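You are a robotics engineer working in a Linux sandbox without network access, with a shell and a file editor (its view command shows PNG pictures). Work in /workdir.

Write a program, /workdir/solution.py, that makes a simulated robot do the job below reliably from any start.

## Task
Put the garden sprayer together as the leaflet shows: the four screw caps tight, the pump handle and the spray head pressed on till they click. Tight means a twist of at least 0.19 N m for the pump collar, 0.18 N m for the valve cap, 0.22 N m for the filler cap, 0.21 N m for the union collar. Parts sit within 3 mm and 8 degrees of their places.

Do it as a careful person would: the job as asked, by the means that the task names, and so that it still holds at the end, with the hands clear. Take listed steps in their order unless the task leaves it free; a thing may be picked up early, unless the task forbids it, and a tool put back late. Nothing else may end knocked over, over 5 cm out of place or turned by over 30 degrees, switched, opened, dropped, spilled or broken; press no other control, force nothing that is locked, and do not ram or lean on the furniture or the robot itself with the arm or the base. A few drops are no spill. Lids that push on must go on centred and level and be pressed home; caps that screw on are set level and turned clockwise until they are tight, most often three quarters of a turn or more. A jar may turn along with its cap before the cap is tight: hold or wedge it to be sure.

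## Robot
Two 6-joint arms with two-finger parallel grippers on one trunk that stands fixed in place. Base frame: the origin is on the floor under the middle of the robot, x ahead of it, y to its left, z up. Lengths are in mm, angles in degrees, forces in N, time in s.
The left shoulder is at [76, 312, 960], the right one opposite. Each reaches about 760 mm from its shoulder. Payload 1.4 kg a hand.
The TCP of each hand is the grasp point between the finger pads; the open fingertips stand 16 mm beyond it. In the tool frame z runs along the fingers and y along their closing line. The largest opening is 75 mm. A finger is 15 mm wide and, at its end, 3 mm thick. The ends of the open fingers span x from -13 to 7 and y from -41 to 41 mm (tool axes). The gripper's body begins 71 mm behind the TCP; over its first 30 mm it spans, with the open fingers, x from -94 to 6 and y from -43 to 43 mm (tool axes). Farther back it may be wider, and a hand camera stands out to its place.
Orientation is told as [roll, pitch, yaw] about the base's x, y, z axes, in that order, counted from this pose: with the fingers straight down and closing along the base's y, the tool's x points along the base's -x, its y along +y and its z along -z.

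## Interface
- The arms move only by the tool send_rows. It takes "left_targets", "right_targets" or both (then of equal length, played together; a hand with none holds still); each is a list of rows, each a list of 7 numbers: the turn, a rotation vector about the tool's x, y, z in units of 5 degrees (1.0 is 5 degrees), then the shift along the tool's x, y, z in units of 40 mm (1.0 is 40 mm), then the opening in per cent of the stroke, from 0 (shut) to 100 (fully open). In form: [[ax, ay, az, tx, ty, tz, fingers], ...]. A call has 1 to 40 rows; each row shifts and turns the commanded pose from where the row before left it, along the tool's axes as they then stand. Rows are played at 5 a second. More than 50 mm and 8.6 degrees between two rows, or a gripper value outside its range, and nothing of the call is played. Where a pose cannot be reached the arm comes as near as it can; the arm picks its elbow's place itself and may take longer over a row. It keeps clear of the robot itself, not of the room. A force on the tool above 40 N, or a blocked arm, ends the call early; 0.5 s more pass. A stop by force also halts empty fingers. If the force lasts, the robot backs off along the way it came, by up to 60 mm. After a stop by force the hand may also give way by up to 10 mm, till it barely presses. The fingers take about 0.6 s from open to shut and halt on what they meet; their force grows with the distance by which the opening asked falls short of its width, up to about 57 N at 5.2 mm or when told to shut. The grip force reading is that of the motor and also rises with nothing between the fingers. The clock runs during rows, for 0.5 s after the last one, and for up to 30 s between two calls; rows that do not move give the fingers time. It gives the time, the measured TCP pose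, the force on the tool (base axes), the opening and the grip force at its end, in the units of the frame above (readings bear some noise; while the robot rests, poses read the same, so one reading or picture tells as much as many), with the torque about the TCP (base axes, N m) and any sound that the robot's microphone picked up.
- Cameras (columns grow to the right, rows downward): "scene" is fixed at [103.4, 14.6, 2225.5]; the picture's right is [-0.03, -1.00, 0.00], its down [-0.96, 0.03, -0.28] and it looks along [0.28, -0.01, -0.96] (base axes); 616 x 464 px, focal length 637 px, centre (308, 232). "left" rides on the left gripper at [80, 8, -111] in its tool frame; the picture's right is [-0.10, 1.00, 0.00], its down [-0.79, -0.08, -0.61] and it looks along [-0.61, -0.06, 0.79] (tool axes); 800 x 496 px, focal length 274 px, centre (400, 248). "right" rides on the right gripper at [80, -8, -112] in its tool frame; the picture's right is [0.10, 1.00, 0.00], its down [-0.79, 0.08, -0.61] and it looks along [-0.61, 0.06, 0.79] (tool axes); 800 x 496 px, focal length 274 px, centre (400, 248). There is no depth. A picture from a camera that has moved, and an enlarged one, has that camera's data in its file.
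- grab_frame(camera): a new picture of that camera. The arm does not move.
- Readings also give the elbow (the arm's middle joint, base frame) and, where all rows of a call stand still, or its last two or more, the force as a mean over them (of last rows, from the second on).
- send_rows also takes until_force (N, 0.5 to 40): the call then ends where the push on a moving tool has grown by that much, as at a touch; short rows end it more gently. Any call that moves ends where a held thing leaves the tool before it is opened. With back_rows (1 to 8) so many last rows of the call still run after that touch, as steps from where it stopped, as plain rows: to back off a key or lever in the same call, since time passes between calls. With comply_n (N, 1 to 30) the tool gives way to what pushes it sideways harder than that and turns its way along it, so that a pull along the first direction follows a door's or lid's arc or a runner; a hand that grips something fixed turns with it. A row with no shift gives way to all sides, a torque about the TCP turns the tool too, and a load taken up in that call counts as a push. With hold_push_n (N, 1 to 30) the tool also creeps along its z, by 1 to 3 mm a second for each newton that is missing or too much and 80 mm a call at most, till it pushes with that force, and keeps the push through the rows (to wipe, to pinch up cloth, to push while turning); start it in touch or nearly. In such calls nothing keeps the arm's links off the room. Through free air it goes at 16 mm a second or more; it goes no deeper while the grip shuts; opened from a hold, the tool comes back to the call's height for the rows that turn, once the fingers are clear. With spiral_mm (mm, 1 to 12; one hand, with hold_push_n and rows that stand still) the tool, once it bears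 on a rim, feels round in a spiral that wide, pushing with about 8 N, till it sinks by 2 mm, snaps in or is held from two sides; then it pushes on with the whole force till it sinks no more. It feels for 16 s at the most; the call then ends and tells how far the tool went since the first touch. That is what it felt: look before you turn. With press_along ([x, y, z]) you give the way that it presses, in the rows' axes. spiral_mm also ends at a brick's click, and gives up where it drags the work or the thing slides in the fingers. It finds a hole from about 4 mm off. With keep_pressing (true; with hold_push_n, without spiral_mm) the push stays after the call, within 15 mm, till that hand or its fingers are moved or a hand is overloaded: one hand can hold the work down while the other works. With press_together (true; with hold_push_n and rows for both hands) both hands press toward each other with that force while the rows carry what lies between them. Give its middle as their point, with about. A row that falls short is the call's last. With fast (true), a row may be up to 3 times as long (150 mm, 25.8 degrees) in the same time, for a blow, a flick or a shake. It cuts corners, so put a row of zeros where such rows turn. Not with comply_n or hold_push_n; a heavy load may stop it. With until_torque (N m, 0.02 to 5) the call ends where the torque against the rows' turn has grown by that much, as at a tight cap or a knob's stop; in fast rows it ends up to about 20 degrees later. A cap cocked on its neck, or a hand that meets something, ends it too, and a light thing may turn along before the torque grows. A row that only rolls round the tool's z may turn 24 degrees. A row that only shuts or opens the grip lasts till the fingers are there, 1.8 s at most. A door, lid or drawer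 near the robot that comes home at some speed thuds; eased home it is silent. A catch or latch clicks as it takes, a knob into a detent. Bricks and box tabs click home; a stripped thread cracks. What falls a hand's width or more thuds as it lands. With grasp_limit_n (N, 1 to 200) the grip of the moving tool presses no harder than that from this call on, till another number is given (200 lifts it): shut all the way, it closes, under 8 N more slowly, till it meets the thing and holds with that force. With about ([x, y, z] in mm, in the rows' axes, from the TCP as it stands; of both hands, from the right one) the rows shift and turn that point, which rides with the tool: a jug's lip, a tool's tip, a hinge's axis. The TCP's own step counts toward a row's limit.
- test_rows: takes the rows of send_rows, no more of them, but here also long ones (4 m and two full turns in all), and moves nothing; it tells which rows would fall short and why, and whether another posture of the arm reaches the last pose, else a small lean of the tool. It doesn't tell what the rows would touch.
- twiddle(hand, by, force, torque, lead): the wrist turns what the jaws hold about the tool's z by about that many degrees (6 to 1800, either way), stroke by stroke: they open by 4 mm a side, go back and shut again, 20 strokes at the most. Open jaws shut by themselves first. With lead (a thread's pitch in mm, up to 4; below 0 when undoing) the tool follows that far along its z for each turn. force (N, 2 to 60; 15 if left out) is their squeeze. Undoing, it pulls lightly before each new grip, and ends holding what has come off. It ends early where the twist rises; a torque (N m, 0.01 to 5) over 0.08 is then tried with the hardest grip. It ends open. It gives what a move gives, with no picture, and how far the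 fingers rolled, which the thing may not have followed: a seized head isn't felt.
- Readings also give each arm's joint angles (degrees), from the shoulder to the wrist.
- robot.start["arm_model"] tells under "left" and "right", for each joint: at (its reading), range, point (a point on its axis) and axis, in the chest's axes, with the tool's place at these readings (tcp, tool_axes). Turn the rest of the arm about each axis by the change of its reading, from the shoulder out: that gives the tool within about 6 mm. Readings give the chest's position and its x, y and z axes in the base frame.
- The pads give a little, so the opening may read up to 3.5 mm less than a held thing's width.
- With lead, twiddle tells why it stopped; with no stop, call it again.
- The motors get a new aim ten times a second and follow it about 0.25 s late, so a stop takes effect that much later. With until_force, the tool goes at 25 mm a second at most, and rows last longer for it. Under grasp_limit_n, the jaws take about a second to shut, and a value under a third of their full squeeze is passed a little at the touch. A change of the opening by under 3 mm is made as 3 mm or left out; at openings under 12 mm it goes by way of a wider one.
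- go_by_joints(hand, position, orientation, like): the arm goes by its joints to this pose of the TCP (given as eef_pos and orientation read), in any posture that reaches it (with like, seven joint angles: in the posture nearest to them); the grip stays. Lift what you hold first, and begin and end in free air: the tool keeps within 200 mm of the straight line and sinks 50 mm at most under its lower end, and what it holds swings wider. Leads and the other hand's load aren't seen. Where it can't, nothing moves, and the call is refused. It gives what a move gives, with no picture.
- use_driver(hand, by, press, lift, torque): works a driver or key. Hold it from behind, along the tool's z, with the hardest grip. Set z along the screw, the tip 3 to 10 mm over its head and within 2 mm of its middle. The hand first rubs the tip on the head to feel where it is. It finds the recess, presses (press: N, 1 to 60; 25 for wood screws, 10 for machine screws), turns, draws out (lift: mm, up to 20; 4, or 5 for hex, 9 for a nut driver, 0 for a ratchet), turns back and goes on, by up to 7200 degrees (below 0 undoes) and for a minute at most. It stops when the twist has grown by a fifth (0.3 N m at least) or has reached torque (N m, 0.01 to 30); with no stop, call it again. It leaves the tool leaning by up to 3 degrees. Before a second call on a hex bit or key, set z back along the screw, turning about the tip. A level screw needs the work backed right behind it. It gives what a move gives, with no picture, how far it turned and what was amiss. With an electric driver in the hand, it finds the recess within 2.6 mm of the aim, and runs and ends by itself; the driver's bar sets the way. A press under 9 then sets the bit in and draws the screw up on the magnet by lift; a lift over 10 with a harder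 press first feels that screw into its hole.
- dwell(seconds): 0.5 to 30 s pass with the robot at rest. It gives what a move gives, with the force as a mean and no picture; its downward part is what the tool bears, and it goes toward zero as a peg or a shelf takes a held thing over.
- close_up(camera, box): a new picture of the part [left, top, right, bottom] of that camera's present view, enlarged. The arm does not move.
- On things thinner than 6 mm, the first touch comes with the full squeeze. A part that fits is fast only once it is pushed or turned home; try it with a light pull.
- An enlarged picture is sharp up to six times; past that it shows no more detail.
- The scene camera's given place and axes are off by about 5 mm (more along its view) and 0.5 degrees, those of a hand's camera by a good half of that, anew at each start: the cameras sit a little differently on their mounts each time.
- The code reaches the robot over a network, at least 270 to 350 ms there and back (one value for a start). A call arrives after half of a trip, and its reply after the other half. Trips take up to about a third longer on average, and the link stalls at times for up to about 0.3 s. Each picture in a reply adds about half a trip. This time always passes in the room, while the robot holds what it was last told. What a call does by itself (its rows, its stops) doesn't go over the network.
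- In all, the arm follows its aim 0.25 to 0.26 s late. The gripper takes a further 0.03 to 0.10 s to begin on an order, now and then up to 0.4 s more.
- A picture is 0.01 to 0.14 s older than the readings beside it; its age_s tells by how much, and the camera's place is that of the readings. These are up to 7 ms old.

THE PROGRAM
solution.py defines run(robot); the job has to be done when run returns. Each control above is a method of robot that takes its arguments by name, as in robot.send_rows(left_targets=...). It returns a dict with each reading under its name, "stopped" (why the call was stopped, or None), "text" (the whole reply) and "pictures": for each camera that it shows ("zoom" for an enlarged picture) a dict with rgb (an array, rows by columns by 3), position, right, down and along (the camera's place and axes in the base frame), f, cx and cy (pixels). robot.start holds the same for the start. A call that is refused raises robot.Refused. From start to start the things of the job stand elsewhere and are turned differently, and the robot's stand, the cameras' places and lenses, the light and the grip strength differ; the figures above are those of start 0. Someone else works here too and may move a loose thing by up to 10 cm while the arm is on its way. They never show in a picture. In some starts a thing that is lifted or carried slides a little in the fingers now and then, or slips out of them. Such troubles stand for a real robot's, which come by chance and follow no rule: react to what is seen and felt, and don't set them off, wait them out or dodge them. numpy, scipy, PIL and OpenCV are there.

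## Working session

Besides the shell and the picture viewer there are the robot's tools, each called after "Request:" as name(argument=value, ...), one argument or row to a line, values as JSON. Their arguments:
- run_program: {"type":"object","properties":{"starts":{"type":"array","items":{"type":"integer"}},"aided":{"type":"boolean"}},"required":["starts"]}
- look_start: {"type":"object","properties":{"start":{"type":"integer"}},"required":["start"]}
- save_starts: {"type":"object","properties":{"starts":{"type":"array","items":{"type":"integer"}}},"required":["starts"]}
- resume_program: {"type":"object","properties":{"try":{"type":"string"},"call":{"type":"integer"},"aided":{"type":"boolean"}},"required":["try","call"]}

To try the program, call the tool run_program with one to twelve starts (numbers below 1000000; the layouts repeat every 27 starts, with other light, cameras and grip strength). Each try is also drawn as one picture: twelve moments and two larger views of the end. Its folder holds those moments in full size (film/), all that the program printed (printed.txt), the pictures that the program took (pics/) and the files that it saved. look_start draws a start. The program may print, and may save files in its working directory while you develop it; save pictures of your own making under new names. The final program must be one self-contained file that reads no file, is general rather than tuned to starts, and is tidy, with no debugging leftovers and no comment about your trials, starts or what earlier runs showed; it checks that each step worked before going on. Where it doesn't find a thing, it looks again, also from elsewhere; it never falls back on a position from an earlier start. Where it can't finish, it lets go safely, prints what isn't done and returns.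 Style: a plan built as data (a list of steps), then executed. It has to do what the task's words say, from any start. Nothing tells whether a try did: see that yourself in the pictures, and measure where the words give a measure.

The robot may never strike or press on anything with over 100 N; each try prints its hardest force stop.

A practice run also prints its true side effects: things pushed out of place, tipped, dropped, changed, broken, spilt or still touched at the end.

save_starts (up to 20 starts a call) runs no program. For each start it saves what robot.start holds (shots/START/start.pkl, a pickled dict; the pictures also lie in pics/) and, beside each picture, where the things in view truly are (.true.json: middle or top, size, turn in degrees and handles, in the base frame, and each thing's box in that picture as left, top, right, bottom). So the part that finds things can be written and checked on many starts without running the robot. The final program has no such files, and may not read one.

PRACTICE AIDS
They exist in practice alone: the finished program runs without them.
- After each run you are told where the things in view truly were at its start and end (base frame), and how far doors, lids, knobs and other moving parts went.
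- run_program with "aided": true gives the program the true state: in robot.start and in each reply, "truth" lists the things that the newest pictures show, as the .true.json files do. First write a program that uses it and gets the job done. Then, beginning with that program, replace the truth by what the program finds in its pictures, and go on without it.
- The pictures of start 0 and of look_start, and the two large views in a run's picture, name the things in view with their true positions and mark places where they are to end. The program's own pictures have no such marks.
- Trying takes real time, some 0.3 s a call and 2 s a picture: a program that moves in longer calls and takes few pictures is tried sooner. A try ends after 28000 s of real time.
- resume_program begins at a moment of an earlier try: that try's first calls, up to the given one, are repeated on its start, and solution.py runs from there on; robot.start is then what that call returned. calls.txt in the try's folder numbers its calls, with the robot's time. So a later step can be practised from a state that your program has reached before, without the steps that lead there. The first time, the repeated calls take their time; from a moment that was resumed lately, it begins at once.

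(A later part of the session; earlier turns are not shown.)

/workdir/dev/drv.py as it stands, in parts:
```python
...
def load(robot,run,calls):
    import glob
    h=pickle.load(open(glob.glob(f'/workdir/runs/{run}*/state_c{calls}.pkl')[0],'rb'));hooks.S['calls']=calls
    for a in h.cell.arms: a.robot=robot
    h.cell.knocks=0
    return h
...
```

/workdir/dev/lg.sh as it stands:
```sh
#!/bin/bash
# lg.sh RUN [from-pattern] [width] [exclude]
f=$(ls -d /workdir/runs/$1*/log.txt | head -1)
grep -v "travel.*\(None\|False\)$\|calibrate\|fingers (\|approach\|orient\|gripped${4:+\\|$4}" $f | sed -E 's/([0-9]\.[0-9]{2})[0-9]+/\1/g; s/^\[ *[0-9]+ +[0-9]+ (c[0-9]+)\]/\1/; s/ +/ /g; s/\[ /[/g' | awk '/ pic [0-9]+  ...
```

```bash
cd /workdir; cat src/l_steps.py
```

```text
from k_skill import *

# --------------------------------------------------------------------------------------
# The kinds of step. Heights are those of a part's foot above the floor.
# --------------------------------------------------------------------------------------


class Insert:
    """Sets a part into or onto a neck, down to its seat.

    On the way it passes gates: heights at which it must be in line with a guide (a fitted part)
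    or else with the neck. It is let go at its seat, or at the height of release if there is one.
    A tight part is pushed to its seat with a force.
    """

    def __init__(self, part, neck, seat, gates, release=None, above=None, yaw=0.0, force=0):
        self.part, self.neck, self.seat, self.gates, self.yaw = part, neck, seat, gates, yaw
        self.release, self.above, self.force = release or seat, above or gates[0][0], force

    def __str__(self):
        return f"fit the {self.part}"

    def done(self, part):
        return part.state == "fitted"

    def seated(self, part):
        off = part.pose[:3, 3] - on_neck(self.neck, self.seat)
        slack = 2.5 if part.name == "spring" or self.force or off[2] < -1.5 else 1.0
        return (np.hypot(*off[:2]) < 2.2 * slack and -13 < off[2] < 1.4 * slack
                and angle_between(part.axis, UP) < 3.5 * slack)

    def do(self, hands, part):
        hands.find(part)
        if part.amiss or not self.seated(part):
            part.amiss = False
            self.bring(hands, part)
        if part.state == "loose" and self.seated(part):
            part.home = pose(on_neck(self.neck, self.seat)) @ spun(yaw_of(part.pose))[0]
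            sunk = self.seat - part.pose[2, 3]
            part.pose = shifted(part.home, -UP * sunk * (sunk > 1.5))
            part.state, part.known = "fitted", True

    def bring(self, hands, part):
        cell, planner, rise = hands.cell, hands.planner, self.above - self.release + 12
        starts = planner.starts(part)
        goals = [Site(cell, part, pose(on_neck(self.neck, self.release)) @ spun(self.yaw + turn)[0], rise + 5, abs(turn) / 300)
                 for turn in ([0] if part.round else sorted(range(-150, 181, 30), key=abs))]
        plan = planner.best(part, [(start, goal) for goal in goals for start in starts])
        if plan is None:
            plan = planner.staging(part, starts, goals)
            if plan is None:
                part.lose()
                raise Trouble(f"the {part.name} can't be grasped")
            hands.pick(part, *plan[:2])
            return hands.lay_down(plan[2])
        grasp, pick, put = plan
        arm = put.arm
        hands.pick(part, grasp, pick)
        cell.travel(arm, shifted(put.tool, UP * rise))
        cell.orient(arm)
        tools = [shifted(put.tool, shift) for shift in (UP * (rise - 9), UP * rise, 0 * UP, put.back)]
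        hands.post_watcher(arm, tools, part, tools[0] @ arm.in_hand, self.gates[-1][0])
        spot = self.lower(hands, arm)
        if self.force:
            self.push_on(hands, arm)
        else:
            arm.slide(arm.upright_at(spot, self.lowest(cell, arm, spot)), 4.0, touching=True)
        arm.way_out = put
        hands.withdraw(arm)
        part.state = "loose"
        if not self.force:
            part.pose = shifted(part.pose, UP * (self.seat - part.pose[2, 3]))
        hands.measure(part)

    def push_on(self, hands, arm):
        arm.grip(0, grasp_limit_n=200)
        for force in self.force + np.array([0, 2, 4]):
            arm.press(force, self.seat + 1)
            hands.sight(arm)
            if arm.load.pose[2, 3] < self.seat + 3:
                return
        raise Trouble(f"the {self.part} doesn't slide on")

    def spot(self, cell, guide):
        """What the part is to be centred on: the top of a guide, or else the neck."""
        if guide is None:
            return on_neck(self.neck, 0)
        return apply(cell.parts[guide].pose, UP * cell.parts[guide].height) * [1, 1, 0]

    def lowest(self, cell, arm, spot):
        """The height at which to let the part go, as it sits in the hand."""
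        for height in self.release + np.array([-0.3, 1, 2.5, 4]):
            postures, slack = arm.postures(arm.upright_at(spot, height)[None])
            if slack[0] > 1 and cell.clearance(arm, postures, without=[arm.load], alone=True)[0] > -0.5:
                return height
        raise Trouble(f"the {self.part} sits badly in the hand")

    def lower(self, hands, arm):
        """Takes the held part down through its gates."""
        cell, part = hands.cell, arm.load
        hands.sight(arm, cell.parts.get(self.gates[0][1]), 1.5)
        for _ in range(4):
            self.lowest(cell, arm, on_neck(self.neck, 0))
            self.line_up(hands, arm)
            if all(self.pass_gate(hands, arm, *gate) for gate in self.gates):
                return self.spot(cell, self.gates[-1][1])
            arm.slide(shifted(arm.tool, UP * (self.above + 6 - part.pose[2, 3])), 5.0)
        raise Trouble(f"the {self.part} doesn't go in")

    def line_up(self, hands, arm):
        cell, guide = hands.cell, self.gates[0][1]
        for _ in range(4):
            arm.hover(self.spot(cell, guide), self.above + 3)
            hands.sight(arm, cell.parts.get(guide))
            miss = np.linalg.norm((arm.load.pose[:3, 3] - self.spot(cell, guide))[:2])
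            if miss < 0.9 and angle_between(arm.load.axis, UP) < 1.3:
                return

    def pass_gate(self, hands, arm, height, guide):
        part, spot = arm.load, self.spot(hands.cell, guide)
        if part.pose[2, 3] > height + 12:
            arm.hover(spot, height + 3)
        depth = max(height - 5, self.seat - 1)
        tool = arm.upright_at(spot, depth)
        arm.slide(tool, 2.5, touching=True)
        for radius in (2.0, 3.2, None):
            hands.sight(arm)
            lean = angle_between(part.axis, UP)
            if part.pose[2, 3] < height - 0.4 * (height - depth) and lean < 3:
                return True
            log(" blocked at", height)  #D
            if radius is None or lean > 4:
                return False
            arm.wiggle(tool, radius)


class Fasten:
    """A step that makes a part fast which has been set on its neck."""

    def __init__(self, part, neck, home):
        self.part, self.neck, self.home = part, neck, home

    def done(self, part):
        return part.state == "fitted" and part.fast

    def attend(self, hands, part, stop, turn):
        """Brings the arms to where one can take the part and turn it, and the other can watch."""
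        cell, arm = hands.cell, stop.arm
        tools = [turned(stop.tool, np.radians(angle) * UP, on_neck(self.neck, 0))
                 for angle in np.linspace(0, turn, 2 + int(abs(turn) / 20))] + [shifted(stop.tool, stop.back)]
        cell.park(cell.other(arm))
        cell.travel(arm, tools[-1], opening=stop.opening)
        hands.post_watcher(arm, tools, part, part.pose, part.pose[2, 3] - 4)


class Screw(Fasten):
    """Turns a cap clockwise, stroke by stroke, till it is tight at its home height."""

    PITCH, STOPPING_TORQUE, SLIPPING_TORQUE, FRICTION = 3.0, 0.25, 0.55, 0.55

    def __str__(self):
        return f"screw the {self.part} tight"

    def do(self, hands, part):
        part.pose = pose(on_neck(self.neck, part.pose[2, 3]))
        plan = hands.planner.best(part, [[Site(hands.cell, part, shifted(part.pose, UP * (self.home - part.pose[2, 3])), 12)]],
                                  most_lean=61, stroking=True)
        if plan is None:
            raise Trouble(f"there is no room to turn the {self.part}")
        grasp, stop = plan
        stop = stop._replace(tool=shifted(stop.tool, UP * (part.pose[2, 3] - self.home)))
        log("screw", part.name, stop.arm.side, grasp.label, stop.sweep, stop.arm.posture(stop.tool))  #D
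        self.attend(hands, part, stop, -stop.sweep)
        hands.reach(part, stop)
        part.known = False
        self.tighten(hands, part, stop._replace(tool=shifted(stop.tool, -UP * stop.tool[2, 3] + UP * grasp.first[2, 3])))
        hands.withdraw(stop.arm)
        part.pose = part.home = pose(on_neck(self.neck, self.home))
        part.fast = part.known = True

    def tighten(self, hands, part, stop):
        """The stop's tool is that for a cap with its foot on the floor."""
        squeeze = self.SLIPPING_TORQUE / (2 * self.FRICTION * part.radius / 1000)
        start, total, jams, twists_ = part.home[2, 3], 0.0, 0, [0.1]
        for count in range(60):
            press = 0.5 if part.pose[2, 3] < start - 1.0 else 2.0 + total / 400
            turn, twist = self.stroke(hands, part, stop, squeeze, 0, stop.sweep, press)
            hard = twist - np.median(twists_) > 0.25
            total, jams, twists_ = total + turn, (jams + 1) * hard, twists_ + [twist] * (not hard)
            above = self.follow(hands, part, -turn, hard or count % 3 == 0) - self.home
            if hard and above < 0.9 or jams > 1 and above < 2.5:
                return
            if above < 0.4:
                squeeze *= 1.1
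            if jams > 2:
                self.turn_back(hands, part, stop, 1.3 * squeeze, start)
                raise Trouble(f"the {self.part} binds on its thread")
            if total > 700 and part.pose[2, 3] > start - 0.7:
                part.state, part.amiss = "loose", True
                break
        raise Trouble(f"the {self.part} doesn't take its thread")

    def follow(self, hands, part, turn, look):
        """The cap's height after an anticlockwise turn: by the thread's pitch, or by a look at it."""
        height = np.clip(part.pose[2, 3] + self.PITCH * turn / 360, self.home, part.home[2, 3] + 1)
        part.pose = pose(on_neck(self.neck, height))
        if look:
            fit = hands.watch(part, [(part, twists(part.centre, [0.5, 0.5, 1.2], [0.7, 0.7, 0]))])
            log("  cap", fit.support(part), part.pose[:3, 3] - on_neck(self.neck, 0), angle_between(part.axis, UP))  #D
            if fit.support(part)[0] < 0.3:
                hands.measure(part)
            part.pose = pose(on_neck(self.neck, part.pose[2, 3] if fit.shows(part) else height))
        return part.pose[2, 3]

    def turn_back(self, hands, part, stop, squeeze, start):
        """Unscrews the cap to where its thread begins, and leaves it there."""
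        for _ in range(2 + int(360 * (start - part.pose[2, 3]) / self.PITCH / stop.sweep)):
            self.stroke(hands, part, stop, squeeze, stop.sweep, 0, 0.0)
            self.follow(hands, part, stop.sweep, True)

    def stroke(self, hands, part, stop, squeeze, first, last, press):
        """Turns the cap with one grip, and a little on if the torque rises. Tells the turn and the torque."""
        arm, spot = stop.arm, on_neck(self.neck, 0)
        start = shifted(stop.tool, UP * part.pose[2, 3])
        pressed = shifted(start, -UP * press)
        if first:
            arm.play(arm.swing_round(start, spot, 0, first) + [None])
        hands.close(arm, part, 2 * part.radius, squeeze)
        limit = dict(until_torque=self.STOPPING_TORQUE) if last > first else {}
        halted = arm.play(arm.swing_round(pressed, spot, first, last, self.PITCH), touching=True, **limit)
        turn, twist = -np.degrees(twist_between(start, arm.tool)[5]), min(arm.twist(spot), 0.2)
        log(" stroke", turn, bool(halted), arm.twist(spot), arm.force)  #D
        if halted and turn < stop.sweep - 14:
            arm.play(arm.swing_round(pressed, spot, turn, turn + 14, self.PITCH) + [None], touching=True)
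            turn, twist = -np.degrees(twist_between(start, arm.tool)[5]), arm.twist(spot)
            log("   more", turn, twist, arm.force)  #D
        back = arm.swing_round(start, spot, turn, 0)
        arm.play([None] * 2 + back + [None], [stop.opening] * (len(back) + 3))
        return turn, twist


class Press(Fasten):
    """Turns a part to its heading, if it has one, and presses it on till it clicks."""

    MOST_FORCE = 25

    def __init__(self, part, neck, home, yaw=None):
        super().__init__(part, neck, home)
        self.yaw = yaw

    def __str__(self):
        return f"press the {self.part} on"

    def turn_left(self, part):
        return 0.0 if self.yaw is None else wrap(self.yaw - yaw_of(part.pose))

    def plan(self, hands, part):
        """A grasp and a stop, and how far the part can be turned with them."""
        wanted, spot = self.turn_left(part), on_neck(self.neck, 0)
        low = shifted(part.pose, UP * (self.home - part.pose[2, 3]))
        for lean, turn in ((lean, wanted / share) for lean in (51, 71) for share in (1, 2, 3, 5)):
            sites = [Site(hands.cell, part, turned(low, np.radians(angle) * UP, spot), 12)
                     for angle in np.linspace(0, turn, 1 + int(np.ceil(abs(turn) / 25)))]
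            plan = hands.planner.best(part, [sites], most_lean=lean)
            if plan:
                first = plan[1]._replace(tool=part.pose @ inv(low) @ plan[1].tool)
                return plan[0], first, plan[-1], turn
        raise Trouble(f"there is no room to press the {self.part}")

    def do(self, hands, part):
        part.pose = pose(on_neck(self.neck, part.pose[2, 3])) @ spun(yaw_of(part.pose))[0]
        grasp, stop, last, turn = self.plan(hands, part)
        arm, spot = stop.arm, on_neck(self.neck, 0)
        log("press", part.name, arm.side, grasp.label, turn, arm.posture(stop.tool))  #D
        self.attend(hands, part, stop, turn)
        hands.take(part, grasp, stop, squeeze=200)
        for _ in range(3):
            arm.play(arm.swing_round(arm.tool, spot, 0, -turn) + [None], touching=True)
            arm.way_out = last
            hands.sight(arm)
            turn = self.turn_left(part)
            if not 2 < abs(turn) < 15:
                break
        if abs(turn) < 4 and not part.clicked:
            arm.press(self.MOST_FORCE, self.home - 9)
        hands.withdraw(arm)
        part.state = "loose"
        hands.measure(part)
        part.state, part.known = "fitted", True
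        part.clicked &= part.pose[2, 3] < self.home + 2.5
        part.fast = part.clicked and abs(self.turn_left(part)) < 5.5
```

```bash
cd /workdir; grep "STEP\|TROUBLE\|TEXT\|blocked\|AIM LOST" runs/034_start139/log.txt | cut -c1-170 | sed -n 1,70p
```

```text
[ 299  54 c140] STEP 0 fit the sieve
[ 354  64 c175] STEP 1 fit the seal
[ 424  73 c218] STEP 2 fit the pin
[ 469  82 c246] STEP 3 fit the dip tube
[ 537  91 c287] STEP 4 fit the spring
[ 585  99 c315] STEP 5 fit the barrel
[ 657 110 c348] STEP 6 fit the riser
[ 709 117 c378] STEP 7 fit the rod
[ 774 129 c409] STEP 8 fit the bush
[ 847 141 c442] STEP 9 fit the filler cap
[ 875 152 c446] TROUBLE fit the filler cap : the filler cap isn't where it was
[ 875 152 c446] STEP 9 fit the filler cap
[ 941 166 c484] STEP 9 fit the filler cap
[ 997 178 c520] TROUBLE fit the filler cap : the filler cap isn't seen in the hand
[1013 179 c529] STEP 9 fit the filler cap
[1092 195 c578] TROUBLE fit the filler cap : the filler cap isn't seen in the hand
[1109 196 c586] STEP 9 fit the filler cap
[1181 210 c621] TROUBLE fit the filler cap : the filler cap isn't seen in the hand
[1195 211 c628] STEP 9 fit the filler cap
[1254 223 c662]  blocked at 861.8
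[1270 223 c665]  blocked at 861.8
[1284 224 c668]  blocked at 861.8
[1301 228 c679]  blocked at 861.8
[1315 229 c682]  blocked at 861.8
[1328 230 c685]  blocked at 861.8
[1349 234 c700]  blocked at 861.8
[1365 235 c703]  blocked at 861.8
[1380 235 c708]  blocked at 861.8
[1393 237 c716]  blocked at 861.8
[1417 238 c726]  blocked at 861.8
[1431 239 c729]  blocked at 861.8
[1435 239 c730] TROUBLE fit the filler cap : the filler cap doesn't go in
[1451 241 c738] STEP 9 fit the filler cap
[1526 253 c782]  blocked at 861.8
[1547 254 c789]  blocked at 861.8
[1561 254 c792]  blocked at 861.8
[1597 259 c814] TROUBLE fit the filler cap : the filler cap isn't seen in the hand
[1614 260 c822] STEP 9 fit the filler cap
[1684 272 c870] TROUBLE fit the filler cap : the filler cap isn't seen in the hand
[1698 273 c877] STEP 9 fit the filler cap
[1756 282 c912]  blocked at 861.8
[1768 283 c915]  blocked at 861.8
[1794 284 c925]  blocked at 861.8
[1810 286 c933]  blocked at 861.8
[1822 287 c936]  blocked at 861.8
[1842 288 c941]  blocked at 861.8
[1866 292 c954]  blocked at 861.8
[1884 293 c959]  blocked at 861.8
[1898 294 c962]  blocked at 861.8
[1912 295 c969]  blocked at 861.8
[1926 296 c972]  blocked at 861.8
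[1941 297 c975]  blocked at 861.8
[1944 297 c976] TROUBLE fit the filler cap : the filler cap doesn't go in
```

```bash
cd /workdir; cat src/i_find.py
```

```text
from h_cell import *

# --------------------------------------------------------------------------------------
# Finding the loose parts
# --------------------------------------------------------------------------------------

# Middle and spread of each colour, as the logarithms of red to green, blue to green and
# brightness, counted from those of the board.
TINTS = {
    "blue": ((-0.63, 1.0, -0.8), (0.35, 0.4, 9)), "green": ((-0.98, -0.4, -0.8), (0.35, 0.4, 9)),
    "red": ((1.2, 0.13, -0.7), (0.45, 0.2, 9)), "orange": ((0.6, -0.33, 0), (0.24, 0.28, 9)),
    "yellow": ((0.03, -0.8, 0), (0.15, 0.32, 0.7)), "brass": ((0.2, -0.75, -0.6), (0.22, 0.33, 1.0)),
    "black": ((-0.16, 0.28, -1.8), (0.2, 0.18, 0.75)), "white": ((-0.15, 0.2, 0.55), (0.12, 0.14, 0.6)),
    "grey": ((-0.13, 0.21, -0.35), (0.12, 0.12, 0.5)), "steel": ((-0.13, 0.2, -0.3), (0.16, 0.18, 1.1)),
}


def shades(colours):
    logs = np.log(colours + 8)
    return np.stack([logs[..., 0] - logs[..., 1], logs[..., 2] - logs[..., 1], logs.mean(-1)], -1)


def tinted(shade, colour):
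    middle, spread = TINTS[colour]
    return np.minimum(1.5 * np.exp(-0.5 * np.sum(((shade - middle) / spread) ** 2, -1)), 1).astype(np.float32)


def oddness(shade, usual):
    return 1 - np.exp(-0.5 * np.sum(((shade - usual) / (0.12, 0.12, 0.35)) ** 2, -1))


def glitter(view):
    """How far each pixel lies among edges of all directions, as on bright wire."""
    corners = cv2.cornerMinEigenVal(np.log(view.smooth(0.8).mean(2) + 25), 9)
    return corners / (corners + 0.004)


class Ground:
    """The bench's top as a grid of cells."""

    PITCH = 3.0

    def __init__(self, bench):
        xs, ys = np.arange(-243, 240, self.PITCH), np.arange(-480, 481, self.PITCH)
        self.shape = len(xs), len(ys)
        self.points = np.stack(np.meshgrid(xs, ys, [TABLE], indexing="ij"), -1).reshape(-1, 3)
        for level in (BOARD, 771.0, 779.5, 785.0, TANK_TOP - 0.5):
            below = self.points * [1, 1, 0] + UP * (level - 0.5)
            self.points[np.any([thing.distance(below, 1.0) < 0 for thing in bench], axis=0), 2] = level
        above = self.points + 4 * UP
        self.open = np.all([thing.distance(above, 3.0) > 2 for thing in bench], axis=0)

    def blur(self, values, sigma):
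        grid = np.asarray(values, np.float32).reshape(*self.shape, -1)
        return cv2.GaussianBlur(grid, (0, 0), sigma / self.PITCH).reshape(np.shape(values))

    def near(self, spot, radius):
        return np.linalg.norm(self.points[:, :2] - spot[:2], axis=1) < radius

    def under(self, part, margin):
        """The cells on which a part lies."""
        cells = self.near(part.centre, part.size + margin)
        cells[cells] = cdist(self.points[cells, :2], apply(part.pose, part.skin)[:, :2]).min(1) < margin
        return cells


class Survey:
    """What some views show of the ground, and the parts that lie on it."""

    def __init__(self, ground, things):
        self.ground, self.things, self.views, self.boards = ground, things, [], []
        self.cover = np.zeros(len(ground.points))
        self.tints = {colour: np.zeros(len(ground.points)) for colour in TINTS}

    def add(self, view):
        ground = self.ground
        points = ground.points + 4 * UP
        seen = ground.open & view.sees(points, self.things)
        pixels = view.project(points)[0]
        shade = shades(sample(view.smooth(0.8), pixels))
        board = seen & (ground.points[:, 2] == BOARD)
        if board.sum() > 300:
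            self.boards.append(np.median(shade[board], 0))
        elif self.boards:
            self.boards.append(self.boards[-1])
        else:
            return
        shade -= self.boards[-1]
        odd = np.zeros(len(points))
        for level in np.unique(ground.points[seen, 2]):
            cells = seen & (ground.points[:, 2] == level)
            usual = np.median(shade[cells], 0)
            for sigma in (60, 25):
                alike = cells * (1 - oddness(shade, usual))
                usual = ground.blur(shade * alike[:, None], sigma) / (ground.blur(alike, sigma)[:, None] + 1e-6)
            odd += cells * oddness(shade, usual)
        sight = view.eye - points
        weight = seen * np.minimum(view.f / np.linalg.norm(sight, axis=1) / 1.3, 1) * np.minimum(unit(sight)[:, 2] / 0.6, 1)
        self.cover += weight
        for colour, total in self.tints.items():
            cue = sample(glitter(view), view.project(points + 4 * UP)[0]) if colour == "steel" else odd
            total += weight * cue * tinted(shade, colour)
        view.forget()
        self.views.append(view)

    def spots(self, part, taken, count):
        """The places that look most like the part's colour and size."""
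        sigma = max(5.0, part.size / 3.5)
        signs = self.tints[COLOURS[part.name]] / (self.cover + 0.3) * ~taken
        left, spots = self.ground.blur(signs, sigma) * self.ground.open, []
        least = max(0.3 * left.max(), 0.03)
        while len(spots) < count and left.max() > least:
            spot = self.ground.points[np.argmax(left)].copy()
            for _ in range(3):
                cells = self.ground.near(spot, part.size + 5)
                spot[:2] = np.average(self.ground.points[cells, :2], 0, signs[cells] ** 2 + 1e-9)
            left[self.ground.near(self.ground.points[np.argmax(left)], 1.2 * part.size + 8)] = 0
            spots.append(spot)
        return spots

    def closely(self, part, point):
        """Whether two of the views are close ones of a part at a point."""
        return sum(view.shows(view.project(point)[0]) and view.f / np.linalg.norm(view.eye - point)
                   > 0.7 * view.size[1] / (3 * part.size + 70) for view in self.views) > 1

    def views_of(self, part, spot, middle):
        """The sharpest views of a spot, cut round a middle; they heed the edges beside the part's colour."""
        around = spot + np.array([[0, 0, 10], [8, 0, 8], [-8, 0, 8], [0, 8, 8], [0, -8, 8], [0, 0, 20]])
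        worth = [view.sees(around, self.things).mean() * view.f / np.linalg.norm(view.eye - spot) for view in self.views]
        views, colour = [], COLOURS[part.name]
        for i in [i for i in np.argsort(worth)[::-1][:4] if worth[i] > 0.5]:
            view = self.views[i].cut(middle, 1.7 * part.size + 25)
            shade = shades(view.smooth(0.8))
            view.tint = tinted(shade - self.boards[i], colour)
            if colour == "steel":
                view.tint = cv2.blur(view.tint, (7, 7)) * glitter(view) ** 2
            elif colour in ("white", "grey"):
                usual = cv2.medianBlur(cv2.resize(view.rgb, (48, 48), interpolation=cv2.INTER_AREA), 21)
                usual = shades(cv2.resize(usual, tuple(view.size)).astype(np.float32))
                view.tint *= np.sqrt(oddness(shade, usual))
            view.tint = cv2.blur(cv2.morphologyEx(view.tint, cv2.MORPH_CLOSE, np.ones((5, 5))), (3, 3))
            view.heed = 0.15 + cv2.blur(cv2.dilate(view.tint, np.ones((9, 9))), (5, 5))
            views.append(view)
        return views

    def filling(self, part, spot, views, rest, uneven):
        """Poses near a way of resting at a spot in which the part lies best within its colour."""
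        random, count = np.random.default_rng(0), 2500
        points = part.outposts - part.middle
        lean = uneven * 0.3 * random.normal(size=(count, 3)) * [1, 1, 0] * (random.random((count, 1)) < 0.7)
        turns = rot(lean) @ rot(np.outer(random.uniform(0, 2 * np.pi, count), UP)) @ rest
        middles = spot + (3 + part.size / 4) * random.normal(size=(count, 3)) * [1, 1, 0]
        middles[:, 2] = (random.choice(self.ground.points[self.ground.near(spot, part.size), 2], count)
                         - (turns[:, 2] @ points.T).min(1))
        for keep, jitter in ((120, 1.0), (40, 0.5), (40, 0.0)):
            placed = points @ np.swapaxes(turns, 1, 2) + middles[:, None]
            scores = sum(np.mean(np.where(view.shows(pixels), sample(view.tint, pixels), 0.4), 1)
                         for view in views for pixels in [view.project(placed)[0]])
            best = np.argsort(-scores)[:keep]
            if jitter:
                best, noise = np.repeat(best, 1600 // keep), jitter * random.normal(size=(2, 1600 // keep * keep, 3))
                turns = rot(noise[0] * [0.07 * uneven, 0.07 * uneven, 0.1]) @ turns[best]
                middles = middles[best] + noise[1] * [2, 2, 1.5 * uneven]
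        return [(scores[i] / len(views), pose(middles[i] - turns[i] @ part.middle, turns[i])) for i in best]

    def guesses(self, part, spot, views, uneven):
        """The likeliest poses, unlike each other, in which the part can rest near a spot."""
        def unlike(found, count, apart):
            kept, used = [], 2 if part.round else slice(3)
            for score, place in sorted(found, key=lambda f: -f[0]):
                if all(np.linalg.norm(place[:3, used] - other[:3, used]) > apart for _, other in kept):
                    kept.append((score, place))
            return kept[:count]

        span = np.arange(-2, 3) * 1.5
        shifts = np.array([pose([x, y, z]) for x in span for y in span for z in span[1:4]])
        found = []
        for rest in part.rests:
            for filled, place in unlike(self.filling(part, spot, views, rest, uneven), 4, 0.2):
                lying = part.round and abs(place[2, 2]) < 0.6
                for part.pose in [place] + ([turned(place, np.pi * UP, apply(place, part.middle))] if lying else []):
                    edges = [Edges(view, part, (), 5, 60) for view in views]
                    scores = sum(likeness(e.view, [e], shifts, 2.5) for e in edges if len(e)) + np.zeros(len(shifts))
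                    found.append((filled + 2 * scores.max() / len(views), shifts[np.argmax(scores)] @ part.pose))
        return [place for _, place in unlike(found, 5, 0.3)]

    def judge(self, part, place, views, rough):
        """Fits a part from a pose near its own, and weighs what the views show of it."""
        part.pose, eyes = place, [view.pose for view in views]
        Fit(views, [part], [([part], twists(part.centre, 2, 6 if rough else 3))], (4, 2), self.things, 5)
        cameras = [([view], twists(view.eye, 0.4, 0.05)) for view in views]
        fit = Fit(views, [part], [([part], twists(part.centre, 1.5, 2))] + cameras, (1.5,), self.things, 5)
        skin, colours = apply(part.pose, part.outposts), [np.zeros(1)]
        for view, before in zip(views, eyes):
            colours.append(sample(view.tint, view.project(skin)[0])[view.sees(skin, self.things)])
            view.pose = before
        colour = max(float(np.concatenate(colours).mean()), 0.4 * (part.pale and part.near_home()))
        evidence = sum(np.sum((g.hits - part.crispness + 0.1) * g.telling * g.depth / g.view.f) for g in fit.groups)
        sharp = [unit(part.centre - view.eye) for view in views if fit.support(view=view)[1] > 15
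                 and part.size * view.f / np.linalg.norm(part.centre - view.eye) > 21]
        parallax = max((angle_between(a, b) for a in sharp for b in sharp), default=0)
        return Finding(part, part.pose, evidence * colour ** 2, fit.support()[0] - part.crispness, colour, parallax)

    def findings(self, part, expected, spots):
        """What speaks for the part being in the expected poses or, failing that, at the spots."""
        findings = []
        for place in expected:
            middle, top = apply(place, part.middle), apply(place, part.outposts)[:, 2].max()
            views = self.views_of(part, np.array([*middle[:2], top - 8]), middle)
            findings += [self.judge(part, place, views, True)] if views else []
        for spot in spots:
            if any(finding.sure for finding in findings):
                break
            views = self.views_of(part, spot, spot + UP * part.size / 2)
            uneven = np.ptp(self.ground.points[self.ground.near(spot, part.size + 4), 2]) > 1
            for place in self.guesses(part, spot, views, uneven) if views else ():
                findings.append(self.judge(part, place, views, uneven))
        return findings


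class Finding(namedtuple("Finding", "part pose evidence surplus colour parallax")):
    """A pose that a part may have. The surplus is the share of its outline seen beyond what is needed."""

    @property
    def fair(self):
        least_colour = np.interp(self.surplus, [0.2, 0.4], [0.33, 0.18])
        return self.surplus > 0.06 and self.colour > least_colour and self.evidence > 0 and self.parallax > 12

    @property
    def sure(self):
        return self.surplus > 0.26 and self.colour > 0.45 and self.parallax > 20


class Finder:
    """Looks for the lost parts with the hands' cameras."""

    def __init__(self, cell):
        self.cell, self.ground = cell, Ground(cell.bench)

    def lost(self):
        return [part for part in self.cell.parts.values() if part.state == "lost"]

    def search(self, wanted, views=()):
        """While parts are missing, the arms keep well above the bench."""
        before = {part: part.centre for part in wanted if part.placed}
        for arm in self.cell.arms:
            self.cell.park(arm)
        self.cell.wary = True
        try:
            self.look_for(wanted, views)
        finally:
            self.cell.wary = False
        for part, centre in before.items():
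            part.trusted = np.linalg.norm(part.centre - centre) < 3

    def expected(self, part):
        """Where a part was last, and where it may have been put."""
        places = [part.pose] * part.placed + [pose(STANDS[name]) for name in STANDS if name == part.name]
        return places + [pose(part.home[:3, 3], rot(swing(part.axis, UP)) @ part.pose[:3, :3])] * bool(part.placed and part.near_home())

    def look_for(self, wanted, views):
        """Looks first where the wanted parts were last, then round there, then all over the bench."""
        cell, ground = self.cell, self.ground
        survey, inspected = Survey(ground, cell.things()), []
        for view in views:
            survey.add(view)
        last = {part: self.expected(part) for part in self.lost()}
        for part in (part for part in wanted if part.placed):
            spot = ground.points[np.argmin(np.linalg.norm((ground.points - part.centre)[:, :2], axis=1))]
            self.inspect(survey, part, apply(part.home, UP * part.height) if part.near_home() else spot + UP * min(part.size / 2, 15))
        self.accept(survey, last, 0, inspected)
        x, y, _ = ground.points.T
        bench = (x < 185) & (np.abs(y) < 410)
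        around = np.any([ground.near(part.centre, 135) if part.placed else bench for part in wanted], axis=0)
        for region, cover in ((around, 1.3), (bench, 1.3), (ground.open, 2.6)):
            if all(part.state != "lost" for part in wanted):
                return
            self.sweep(survey, region * np.maximum(cover - survey.cover, 0), cover)
            self.accept(survey, last, 3, inspected)
            for part in wanted * 3:
                spots = survey.spots(part, self.taken(inspected, part), 1) if part.state == "lost" else []
                for spot in spots:
                    self.inspect(survey, part, spot + UP * min(part.size / 2, 15))
                    inspected.append((part, spot))
                    self.accept(survey, last, 0, inspected)

    def scan(self, survey, target, field, earlier, across=False):
        """Takes a view with the nearer arm, or with the one across the bench."""
        arm = self.cell.arms[int((target[1] < 0) != across)]
        for arm in (arm, self.cell.other(arm)):
            try:
                return survey.add(self.cell.scan(arm, target, field, earlier))
            except Trouble as trouble:
                log("scan", trouble)  #D
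                self.cell.park(arm)

    def sweep(self, survey, need, cover):
        """Takes views of the ground where it has been seen least."""
        need = need * self.ground.open
        for _ in range(10):
            lack = self.ground.blur(np.minimum(need, np.maximum(cover - survey.cover, 0)), 35)
            target = self.ground.points[np.argmax(lack * self.ground.open)]
            if lack.max() < 0.12:
                return
            log("sweep", target, lack.max())  #D
            earlier = [view for view in survey.views if view.sees(target[None] + 9 * UP, survey.things)[0]]
            self.scan(survey, target + 12 * UP, 320, earlier)
            need = need * np.where(self.ground.near(target, 70), 0.4, 1)

    def inspect(self, survey, part, target):
        """Takes two close views of a place; near the bench's middle, one with each arm."""
        log("inspect", part.name, target)  #D
        first = len(survey.views)
        for across in (False, abs(target[1]) < 100):
            self.scan(survey, target, 3 * part.size + 70, survey.views[first:], across)

    def taken(self, inspected=(), part=None):
        """The cells on which known parts lie, or where a part has been looked for in vain."""
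        cells = [self.ground.under(p, 7) for p in self.cell.parts.values() if p.state == "loose"]
        cells += [self.ground.near(spot, part.size + 8) for p, spot in inspected if p is part]
        return np.any(cells + [~self.ground.open], axis=0)

    def accept(self, survey, last, count, inspected):
        """Takes the best findings for true, while they are sure or have been seen from near."""
        while True:
            findings, taken, before = [], self.taken(), len(self.lost())
            for part in self.lost():
                place = part.pose
                spots = [spot for p, spot in inspected[-1:] if COLOURS[p.name] == COLOURS[part.name]]
                findings += survey.findings(part, last[part], spots + survey.spots(part, taken, count))
                part.pose = place
            claimed = []
            for finding in sorted(findings, key=lambda f: -f.evidence):
                part, centre = finding.part, apply(finding.pose, finding.part.middle)
                rivals = [other for other in claimed if other[0] is part or np.linalg.norm(other[1] - centre) < 15]
                claimed += [] if rivals else [(part, centre)]
                closely = survey.closely(part, centre)
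                if not rivals: log("  finding", part.name, centre, angle_between(finding.pose[:3, 2], UP), np.array(finding[2:]), closely)  #D
                if not rivals and (finding.sure or finding.fair and closely) and not self.clashes(part, finding.pose):
                    part.pose, part.state, part.placed = self.settled(part, finding.pose), "loose", True
                    survey.things.append(part)
            if len(self.lost()) in (0, before):
                return

    def clashes(self, part, place):
        """Whether a part in this pose would lie deep inside another, in the leaflet's prop or under the table."""
        skin = apply(place, part.skin)
        others = [other for other in self.cell.parts.values() if other.state == "loose"]
        others += [thing for thing in self.cell.bench if thing.name == "prop"]
        return skin[:, 2].min() < TABLE - 4 or any(np.mean(other.distance(skin, 3.0) < 1.5) > 0.3 for other in others)

    def settled(self, part, place):
        """A pose as found, made to lie on the ground where that is level."""
        part.pose = place
        if part.reversible and part.axis[2] < 0:
            part.pose = part.reversed(place)
        levels = self.ground.points[self.ground.under(part, 3), 2]
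        if len(levels) and np.ptp(levels) < 1 and part.round:
            for rest in part.rests:
                wanted = unit(part.axis * [1, 1, 0]) * np.sqrt(max(1 - rest[2, 2] ** 2, 0)) + UP * rest[2, 2]
                laid = part.laid(rot(swing(part.axis, wanted)) @ part.pose[:3, :3], np.array([*part.centre[:2], levels[0]]))
                if angle_between(part.axis, wanted) < 7 and abs(apply(laid, part.middle)[2] - part.centre[2]) < 3:
                    return laid
        return part.pose
```

```bash
cd /workdir; dev/lg.sh 034_start139 "STEP 9" 170 "unsteady" | sed -n 1,50p; grep -n "filler cap" runs/034_start139/log.txt | head -5 | cut -c1-200; ls runs/034_start139 | head -30 | tr '\n' ' '
```

```text
c442 STEP 9 fit the filler cap
c442 filler cap left (-1.0, 21.95, 60, 15.7, 8, 15.0) 0.99 28 [-64.77 68.16 42.18 18.54 4.15 -0.97]
c446 look filler cap (0.45, 150) [0.55 0.98 -2.52] 0.87 nudge (4.45, 0.82) #118
c446 TROUBLE fit the filler cap : the filler cap isn't where it was
c446 STEP 9 fit the filler cap
c447 inspect filler cap [-201. -165. 774.52]
c467 finding filler cap [-202.14 -163.81 772.34] 179.76 [8.24 0.2 0.67 39.99] True #120
c467 filler cap left (-1.0, 21.95, 60, 24.7, 8, 6.0) 0.94 28 [-64.94 63.29 57.54 -0.95 4.14 -1.4 ]
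c472 look filler cap (0.80, 150) [1.13 0.22 1.92] 0.37 nudge (5.08, 0.82) #122
c474 look filler cap (0.81, 100) [1.86 0.63 -0.47] 0.77 nudge (6.86, 1.15) #123
c474 at grasp [0.48 0.01 -0.34 -0.44 -0.15 0.05]
c484 STEP 9 fit the filler cap #125
c485 inspect filler cap [-93. 195. 774.52]
c491 finding filler cap [-91.55 195.03 782.69] 90.48 [21.73 0.37 0.74 33.31] True #127
c491 filler cap left (1.0, 21.95, 80, 6.7, 8, 23.0) 1.03 28 [-41.37 51.47 64.38 55.87 20.13 49.8 ]
c494 look filler cap (0.87, 172) [-0.49 -1.27 -0.22] 0.67 nudge (1.20, 0.27) #129
c496 look filler cap (0.85, 174) [-0.71 -0.24 -0.19] 0.52 nudge (1.17, 0.29) #130
c496 at grasp [0.72 -0.35 -0.41 -0.96 0.01 -0.15]
c506 sight (0.62, 185) (0.96, 102) off [-0.51 4.35 873.45] guide [0.34 0.41] lean [-0.91 -0.83] F [0.1 -1. 1.5] hand [7.45 -0.01 5.5 ] #133
c510 sight (0.60, 181) (0.97, 104) off [-0.61 4.32 873.19] guide [0.35 0.39] lean [-0.94 -1. ] F [0.1 -1. 1.5] hand [7.38 -0.11 5.6 ] #136
c514 sight (0.56, 183) (0.97, 104) off [-0.67 4.46 872.95] guide [0.32 0.4 ] lean [-0.92 -1.01] F [0.1 -1. 1.5] hand [7.4 -0.09 5.55] #139
c520 TROUBLE fit the filler cap : the filler cap isn't seen in the hand #141
c529 STEP 9 fit the filler cap #143
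c531 inspect filler cap [-93. 195. 774.52]
c537 finding filler cap [-92.32 195.8 782.88] 90.51 [16.66 0.38 0.69 30.31] True #145
c537 filler cap left (1.0, 21.95, 80, 6.7, 8, 23.0) 0.87 28 [-42.11 50.77 66.39 53.49 21.98 47.88]
c540 look filler cap (0.83, 178) [-0.26 0.13 0.05] 0.66 nudge (0.91, 0.25) #147
c543 look filler cap (0.82, 179) [-0.71 -0.91 0.07] 0.47 nudge (1.03, 0.27) #148
c544 at grasp [-0.39 -0.64 -0.49 -0.18 -0.14 0.02]
c552 sight (0.65, 183) (0.98, 111) off [-0.86 2.39 871.71] guide [0.25 0.55] lean [1.51 0.37] F [-2.9 1.8 1.4] hand [8.01 -0.23 8.07] #151
c556 sight (0.69, 172) (0.97, 111) off [-0.78 2.24 871.63] guide [0.32 0.54] lean [1.44 0.32] F [-2.9 1.8 1.4] hand [8.05 -0.27 8.04] #154
c560 sight (0.53, 175) (0.98, 82) off [1.14 1.81 865.13] guide [0.31 0.55] lean [0.41 -0.09] F [-1.3 1.5 2.7] hand [8.27 -0.11 7.75] #155
c566 sight (0.64, 159) (0.97, 81) off [0.86 1.29 864.61] guide [0.29 0.33] lean [-0.01 0.17] F [-0.5 0.2 1.5] hand [7.83 -0.32 8.22] #158
c576 sight (0.51, 177) (0.97, 80) off [-0.56 4.02 862. ] guide [0.29 0.45] lean [1.05 -1.46] F [-0.8 0.8 1.1] hand [10.27 0.07 5.68] #161
c578 TROUBLE fit the filler cap : the filler cap isn't seen in the hand #163
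c586 STEP 9 fit the filler cap #165
c588 inspect filler cap [-93. 195. 774.52]
c594 finding filler cap [-95.73 193.6 782.14] 93.29 [11.15 0.37 0.53 30.98] True #167
c594 filler cap left (1.0, 21.95, 80, 6.7, 8, 23.0) 0.82 28 [-42.34 50.37 67.24 53.69 21.24 48.4 ]
c597 look filler cap (0.82, 180) [0.23 0.02 0.19] 2.12 nudge (1.48, 0.50) #169
c599 look filler cap (0.88, 175) [-1.08 -1.59 -0.42] 0.97 nudge (1.86, 0.54) #170
c600 at grasp [-0.52 -0.3 1.98 0.53 -0.37 0.01]
c608 sight (0.75, 166) (0.97, 104) off [2.3 -2.67 871.34] guide [0.21 0.34] lean [3.74 1.49] F [-2.4 1.6 0.4] hand [7.52 -0.46 12.28] #173
c611 sight (0.59, 174) (0.97, 84) off [0.5 1.1 864.67] guide [0.29 0.49] lean [0.39 0.01] F [-2.7 1.6 1.4] hand [8. -0.14 11.84] #174
c615 sight (0.61, 167) (1.0, 83) off [0.57 0.85 864.68] guide [0.27 0.52] lean [0.35 -0.04] F [-2.7 1.6 1.4] hand [7.99 -0.16 11.87] #177
c619 sight (0.62, 166) (0.98, 82) off [0.61 0.68 864.62] guide [0.28 0.47] lean [0.26 -0.05] F [-2.7 1.6 1.4] hand [7.97 -0.17 11.88] #180
c621 TROUBLE fit the filler cap : the filler cap isn't seen in the hand #182
c628 STEP 9 fit the filler cap #184
c630 inspect filler cap [-93. 195. 774.52]
c636 finding filler cap [-96.66 194.49 782.73] 92.43 [17.54 0.4 0.72 30.2 ] True #186
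103:[ 206  36 c82]   finding filler cap [-12.08   3.9  847.6 ] 4.41 [-0.03 -0.06  0.12 83.05] False
107:[ 232  44 c82]   finding filler cap [-201.73 -163.82  771.46] 178.25 [ 5.38  0.16  0.51 55.68] False
132:[ 265  48 c108] inspect filler cap [  0.35   0.97 849.72]
139:[ 275  50 c114]   finding filler cap [  0.17   0.35 843.34] 1.42 [3.18 0.45 0.3  0.  ] True
148:[ 283  52 c120] inspect filler cap [-206.03 -168.59  774.52]
calls.txt dbg film film.png log.txt pics printed.txt solution.py state_c140.pkl state_c175.pkl state_c218.pkl state_c246.pkl state_c287.pkl state_c315.pkl state_c348.pkl state_c378.pkl state_c409.pkl state_c442.pkl state_c446.pkl state_c484.pkl state_c529.pkl state_c586.pkl state_c628.pkl state_c738.pkl state_c822.pkl state_c877.pkl 
```

```bash
cd /workdir; cat dev/pic.py; python dev/pic.py 034_start139 122 127 129 133; sed -n 145,156p runs/034_start139/log.txt | cut -c1-170; python - <<'E'
import json,glob
for f in glob.glob('/workdir/shots/4/*.true.json')+glob.glob('/workdir/shots/4/pics/*.true.json'):
    print(f)
    d=json.load(open(f))
    d=d if isinstance(d,list) else d.get('things',d)
    for t in d:
        if 'filler' in str(t.get('name','')): print(t)
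    break
E
```

```text
import sys,cv2,glob,numpy as np
d=glob.glob('/workdir/runs/%s*/dbg'%sys.argv[1])[0];ims=[cv2.imread('%s/%03d.jpg'%(d,int(n))) for n in sys.argv[2:]]
ims=[cv2.resize(i,None,fx=.7,fy=.7,interpolation=cv2.INTER_AREA) for i in ims];tiles=[]
for i in ims: tiles+=[i[:,k:k+560] for k in range(0,i.shape[1],560)]
tiles+=[0*tiles[0]]*(len(tiles)%2)
cv2.imwrite('/tmp/a.jpg',np.vstack([np.hstack(tiles[i:i+2]) for i in range(0,len(tiles),2)]),[1,88])
[ 280  50 c119]   orient right (0.8222222222222222, 90) (0.34759007640409095, 0.2062904053395346) tank (1.0, 3) (0.0, 0)
[ 280  50 c119]   pic 24 
[ 282  52 c120]   finding head [ -85.53 -318.41  769.64] 89.18 [59.69  0.39  0.73 74.43] True
[ 283  52 c120] inspect filler cap [-206.03 -168.59  774.52]
[ 284  52 c121] travel right 1 8 [2.82 0.57] False
[ 285  52 c122]   unsteady (1.3255499500801284, 0.08274530677521359)
[ 286  52 c124]   unsteady (1.3255499500801284, 0.08327839967415795)
[ 287  52 c126]   unsteady (1.3255499500801284, 0.08731541351054474)
[ 288  52 c128]   unsteady (1.3330989893178058, 0.09239301084121458)
[ 289  53 c129]   orient right (0.7716049382716049, 324) (0.6389583087021441, 0.21631704570440896) tank (0.76, 25) (0.9230769230769231, 13)
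[ 289  53 c129]   pic 25 
[ 290  53 c130]   unsteady (1.333098989317796, 0.10172387463150817)
/workdir/shots/4/pics/000_scene.true.json
{'name': 'filler sieve', 'centre': [374.0, -238.0, 783.0], 'size': [34.0, 34.0, 43.0], 'yaw': -114.0, 'tilt': 0, 'foot_top_z': [762.0, 805.0], 'box': [366, 327, 388, 351]}
{'name': 'filler cap', 'centre': [348.0, -296.0, 774.0], 'size': [44.0, 44.0, 24.0], 'yaw': 91.0, 'tilt': 0, 'foot_top_z': [762.0, 786.0], 'box': [381, 361, 410, 390]}
```

View /tmp/a.jpg

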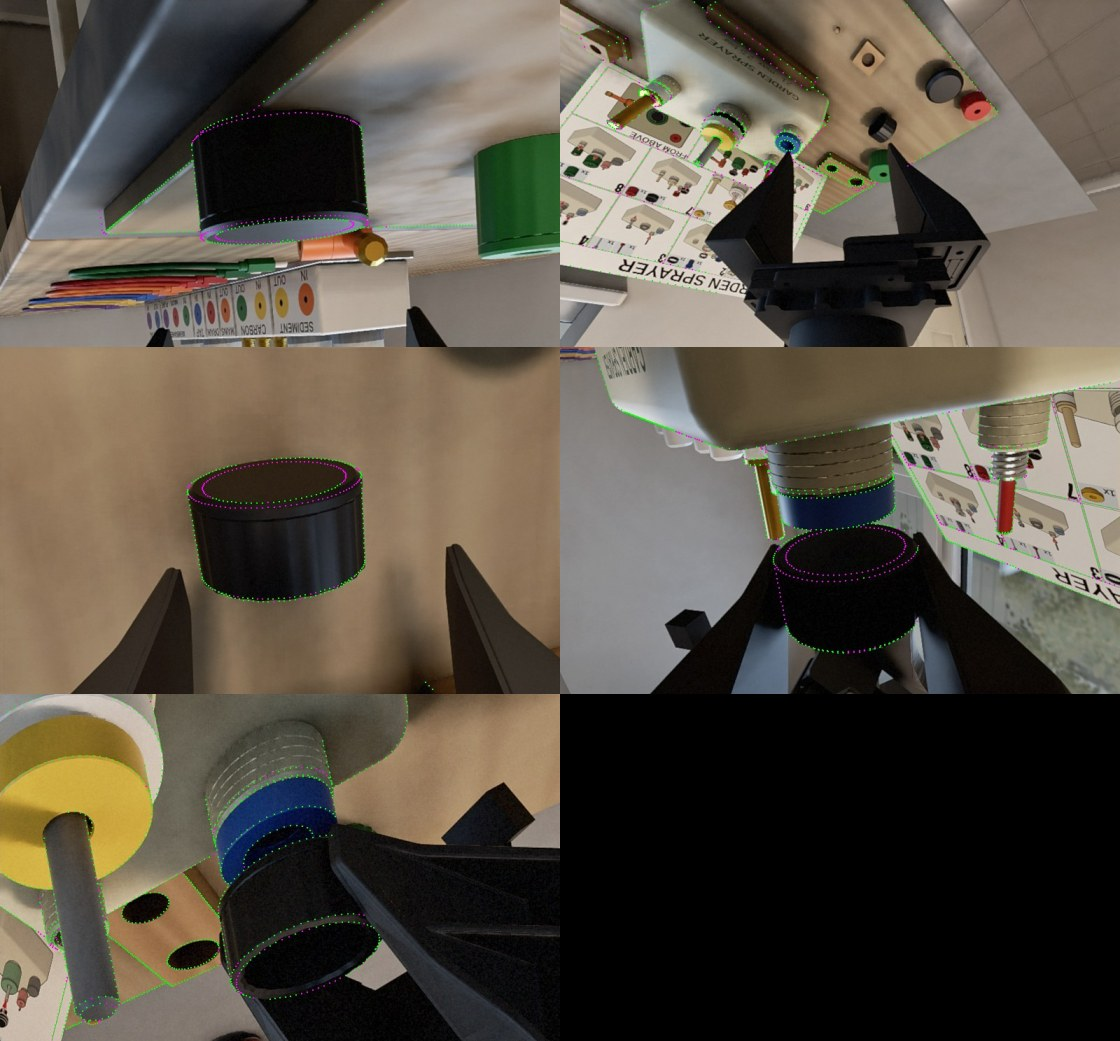

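```bash
cd /workdir; grep "STEP\|TROUBLE\|TEXT\|blocked\|AIM LOST" runs/034_start140/log.txt | cut -c1-170 | sed -n '14,50p'; dev/lg.sh 034_start140 "STEP 15" 170 "unsteady" | sed -n 1,60p; grep -n "gripped" runs/034_start140/log.txt | tail -12
```

```text
[1138 171 c513]   TEXT stopped in row 3 (left hand): the torque grew by the amount asked; the commanded pose is now the measured one
[1149 171 c517]   TEXT stopped in row 3 (left hand): the torque grew by the amount asked; the commanded pose is now the measured one
[1161 172 c525] STEP 11 fit the valve cap
[1218 181 c556] STEP 12 screw the valve cap tight
[1435 191 c625]   TEXT stopped in row 11 (left hand): the torque grew by the amount asked; the commanded pose is now the measured one
[1453 192 c631]   TEXT stopped in row 3 (left hand): the torque grew by the amount asked; the commanded pose is now the measured one
[1464 194 c637] STEP 13 fit the union collar
[1519 205 c671] STEP 14 screw the union collar tight
[1730 216 c738]   TEXT stopped in row 13 (right hand): the torque grew by the amount asked; the commanded pose is now the measured one
[1740 217 c744] STEP 15 fit the pump collar
[1804 230 c781] STEP 16 screw the pump collar tight
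[2024 243 c849] TROUBLE screw the pump collar tight : the fingers don't hold the pump collar
[2030 243 c851] STEP 15 fit the pump collar
[2130 263 c892] TROUBLE fit the pump collar : the right arm doesn't get where it should
c744 STEP 15 fit the pump collar
c744 pump collar left (1.0, 28.85, 50, 30.8, 8, 20.0) 0.53 28 [-19.04 30.59 111.87 -13.8 -4.41 4.98]
c749 look pump collar (0.93, 130) [0.14 -1.2 0.08] 0.15 nudge (1.22, 0.13) #182
c751 look pump collar (0.87, 140) [-0.68 0.34 0.08] 0.08 nudge (1.27, 0.12) #183
c752 at grasp [-0.22 -0.96 1.09 -0.26 -0.18 -0.28]
c760 sight (0.84, 185) (0.96, 54) off [-0.66 1.05 932.3 ] guide [0.25 0.82] lean [-0.77 -0.71] F [4.2 -2.3 1. ] hand [25. -0.07 28.1 ] #186
c766 sight (0.87, 193) (0.91, 46) off [-0.5 1.01 926.99] guide [0.29 0.61] lean [-0.26 -0.13] F [1.2 -0.1 1. ] hand [25.01 0.01 28.09] #187
c773 sight (0.87, 259) None off [0.2 0.81 881.07] guide None lean [-0.2 0.26] F [0.4 0. 1.3] hand [24.95 -0.07 28.24] #188
c776 sight (0.92, 270) None off [0.82 1.25 866.5 ] guide None lean [-0.23 0.35] F [-1.1 0.5 0.3] hand [24.83 -0.09 28.4 ] #189
c781 measure pump collar (0.95, 317) [0.46 -0.16 853.16] 0.13 121.37 #190
c781 STEP 16 screw the pump collar tight
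c781 screw pump collar right (1.0, 28.85, 42, 34.8, 8, 16.5) 90.0 [22.41 48.27 48.39 53.59 28.2 -36.58]
c788 look pump collar (0.92, 154) [0.34 0.88 -0.27] 0.48 nudge (0.84, 0.16) #193
c790 look pump collar (0.94, 149) [0.5 0.18 0.14] 0.25 nudge (1.32, 0.23) #194
c790 at grasp [-0.49 -0.5 0.95 0.15 -0.36 -0.04]
c792 stroke 88.69 False 0.08 [-2.6 -3.1 0.5]
c799 cap (0.89, 314) [0.43 -0.14 852.23] 0.16 #195
c801 stroke 88.37 False 0.11 [-2.3 -2.6 2.1]
c804 stroke 88.53 False 0.08 [-3.5 -2.9 0.6]
c807 stroke 88.29 False 0.11 [-3. -2.5 1.9]
c814 cap (0.95, 291) [0.54 0.28 850.07] 0.1 #196
c816 stroke 88.84 False 0.12 [-1. -0.6 0.5]
c819 stroke 88.64 False 0.09 [-4.3 -2.9 2.6]
c822 stroke 88.21 False 0.06 [-3.2 -2.5 1.7]
c832 cap (0.95, 279) [0.67 -0.07 847.93] 0.08 #197
c834 stroke 88.24 False 0.1 [-3. -1.9 -1.7]
c837 stroke 88.39 False 0.09 [-3.2 -3.4 2.5]
c840 stroke 88.22 False 0.11 [-2.8 -2.1 0.7]
c845 cap (0.93, 274) [0.55 -0.04 845.78] 0.07 #198
c847 stroke 88.41 False 0.12 [-2.2 -2.2 1.2]
c849 TROUBLE screw the pump collar tight : the fingers don't hold the pump collar
c851 STEP 15 fit the pump collar
c854 inspect pump collar [0. 0. 895.9]
c860 finding pump collar [-0.41 4.31 874.08] 6.69 [-6.29 -0.35 0.35 78.45] True #200
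c860 sweep [75. 60. 785.] 0.61
c864 sweep [-87. -63. 762.] 0.42 #201
c867 sweep [15. -111. 785.] 0.26 #202
c870 sweep [-21. 81. 837.2] 0.15 #203
c873 sweep [93. -36. 762.] 0.15 #204
c876 finding pump collar [35.32 -3.07 865.7 ] 0.52 [70.42 0.33 0.82 95.59] True #205
c876 pump collar right (1.0, 28.85, 50, 41.8, 8, 9.0) 0.88 105 [25.96 41.62 66.24 24.2 2.56 -1.17]
c880 look pump collar (0.86, 104) [2.19 0.25 -2.01] 0.82 nudge (2.11, 0.34) #207
c883 look pump collar (0.88, 109) [-1.38 -3.56 1.52] 0.74 nudge (4.23, 0.81) #208
c884 at grasp [-0.17 0.51 0.39 -0.21 0.28 0.1 ]
c892 TROUBLE fit the pump collar : the right arm doesn't get where it should
c914 END 198 MB
840:[1845 240 c800]   gripped 57.4 of 57.7
842:[1860 240 c803]   gripped 57.1 of 57.7
844:[1877 240 c806]   gripped 57.1 of 57.7
850:[1898 241 c815]   gripped 57.1 of 57.7
852:[1914 241 c818]   gripped 57.1 of 57.7
854:[1928 241 c821]   gripped 57.4 of 57.7
862:[1951 242 c833]   gripped 57.1 of 57.7
864:[1966 242 c836]   gripped 57.1 of 57.7
866:[1980 242 c839]   gripped 57.1 of 57.7
871:[1998 243 c846]   gripped 57.4 of 57.7
873:[2024 243 c849]   gripped 0.0 of 57.7
920:[2106 263 c885]   gripped 57.1 of 57.7
```

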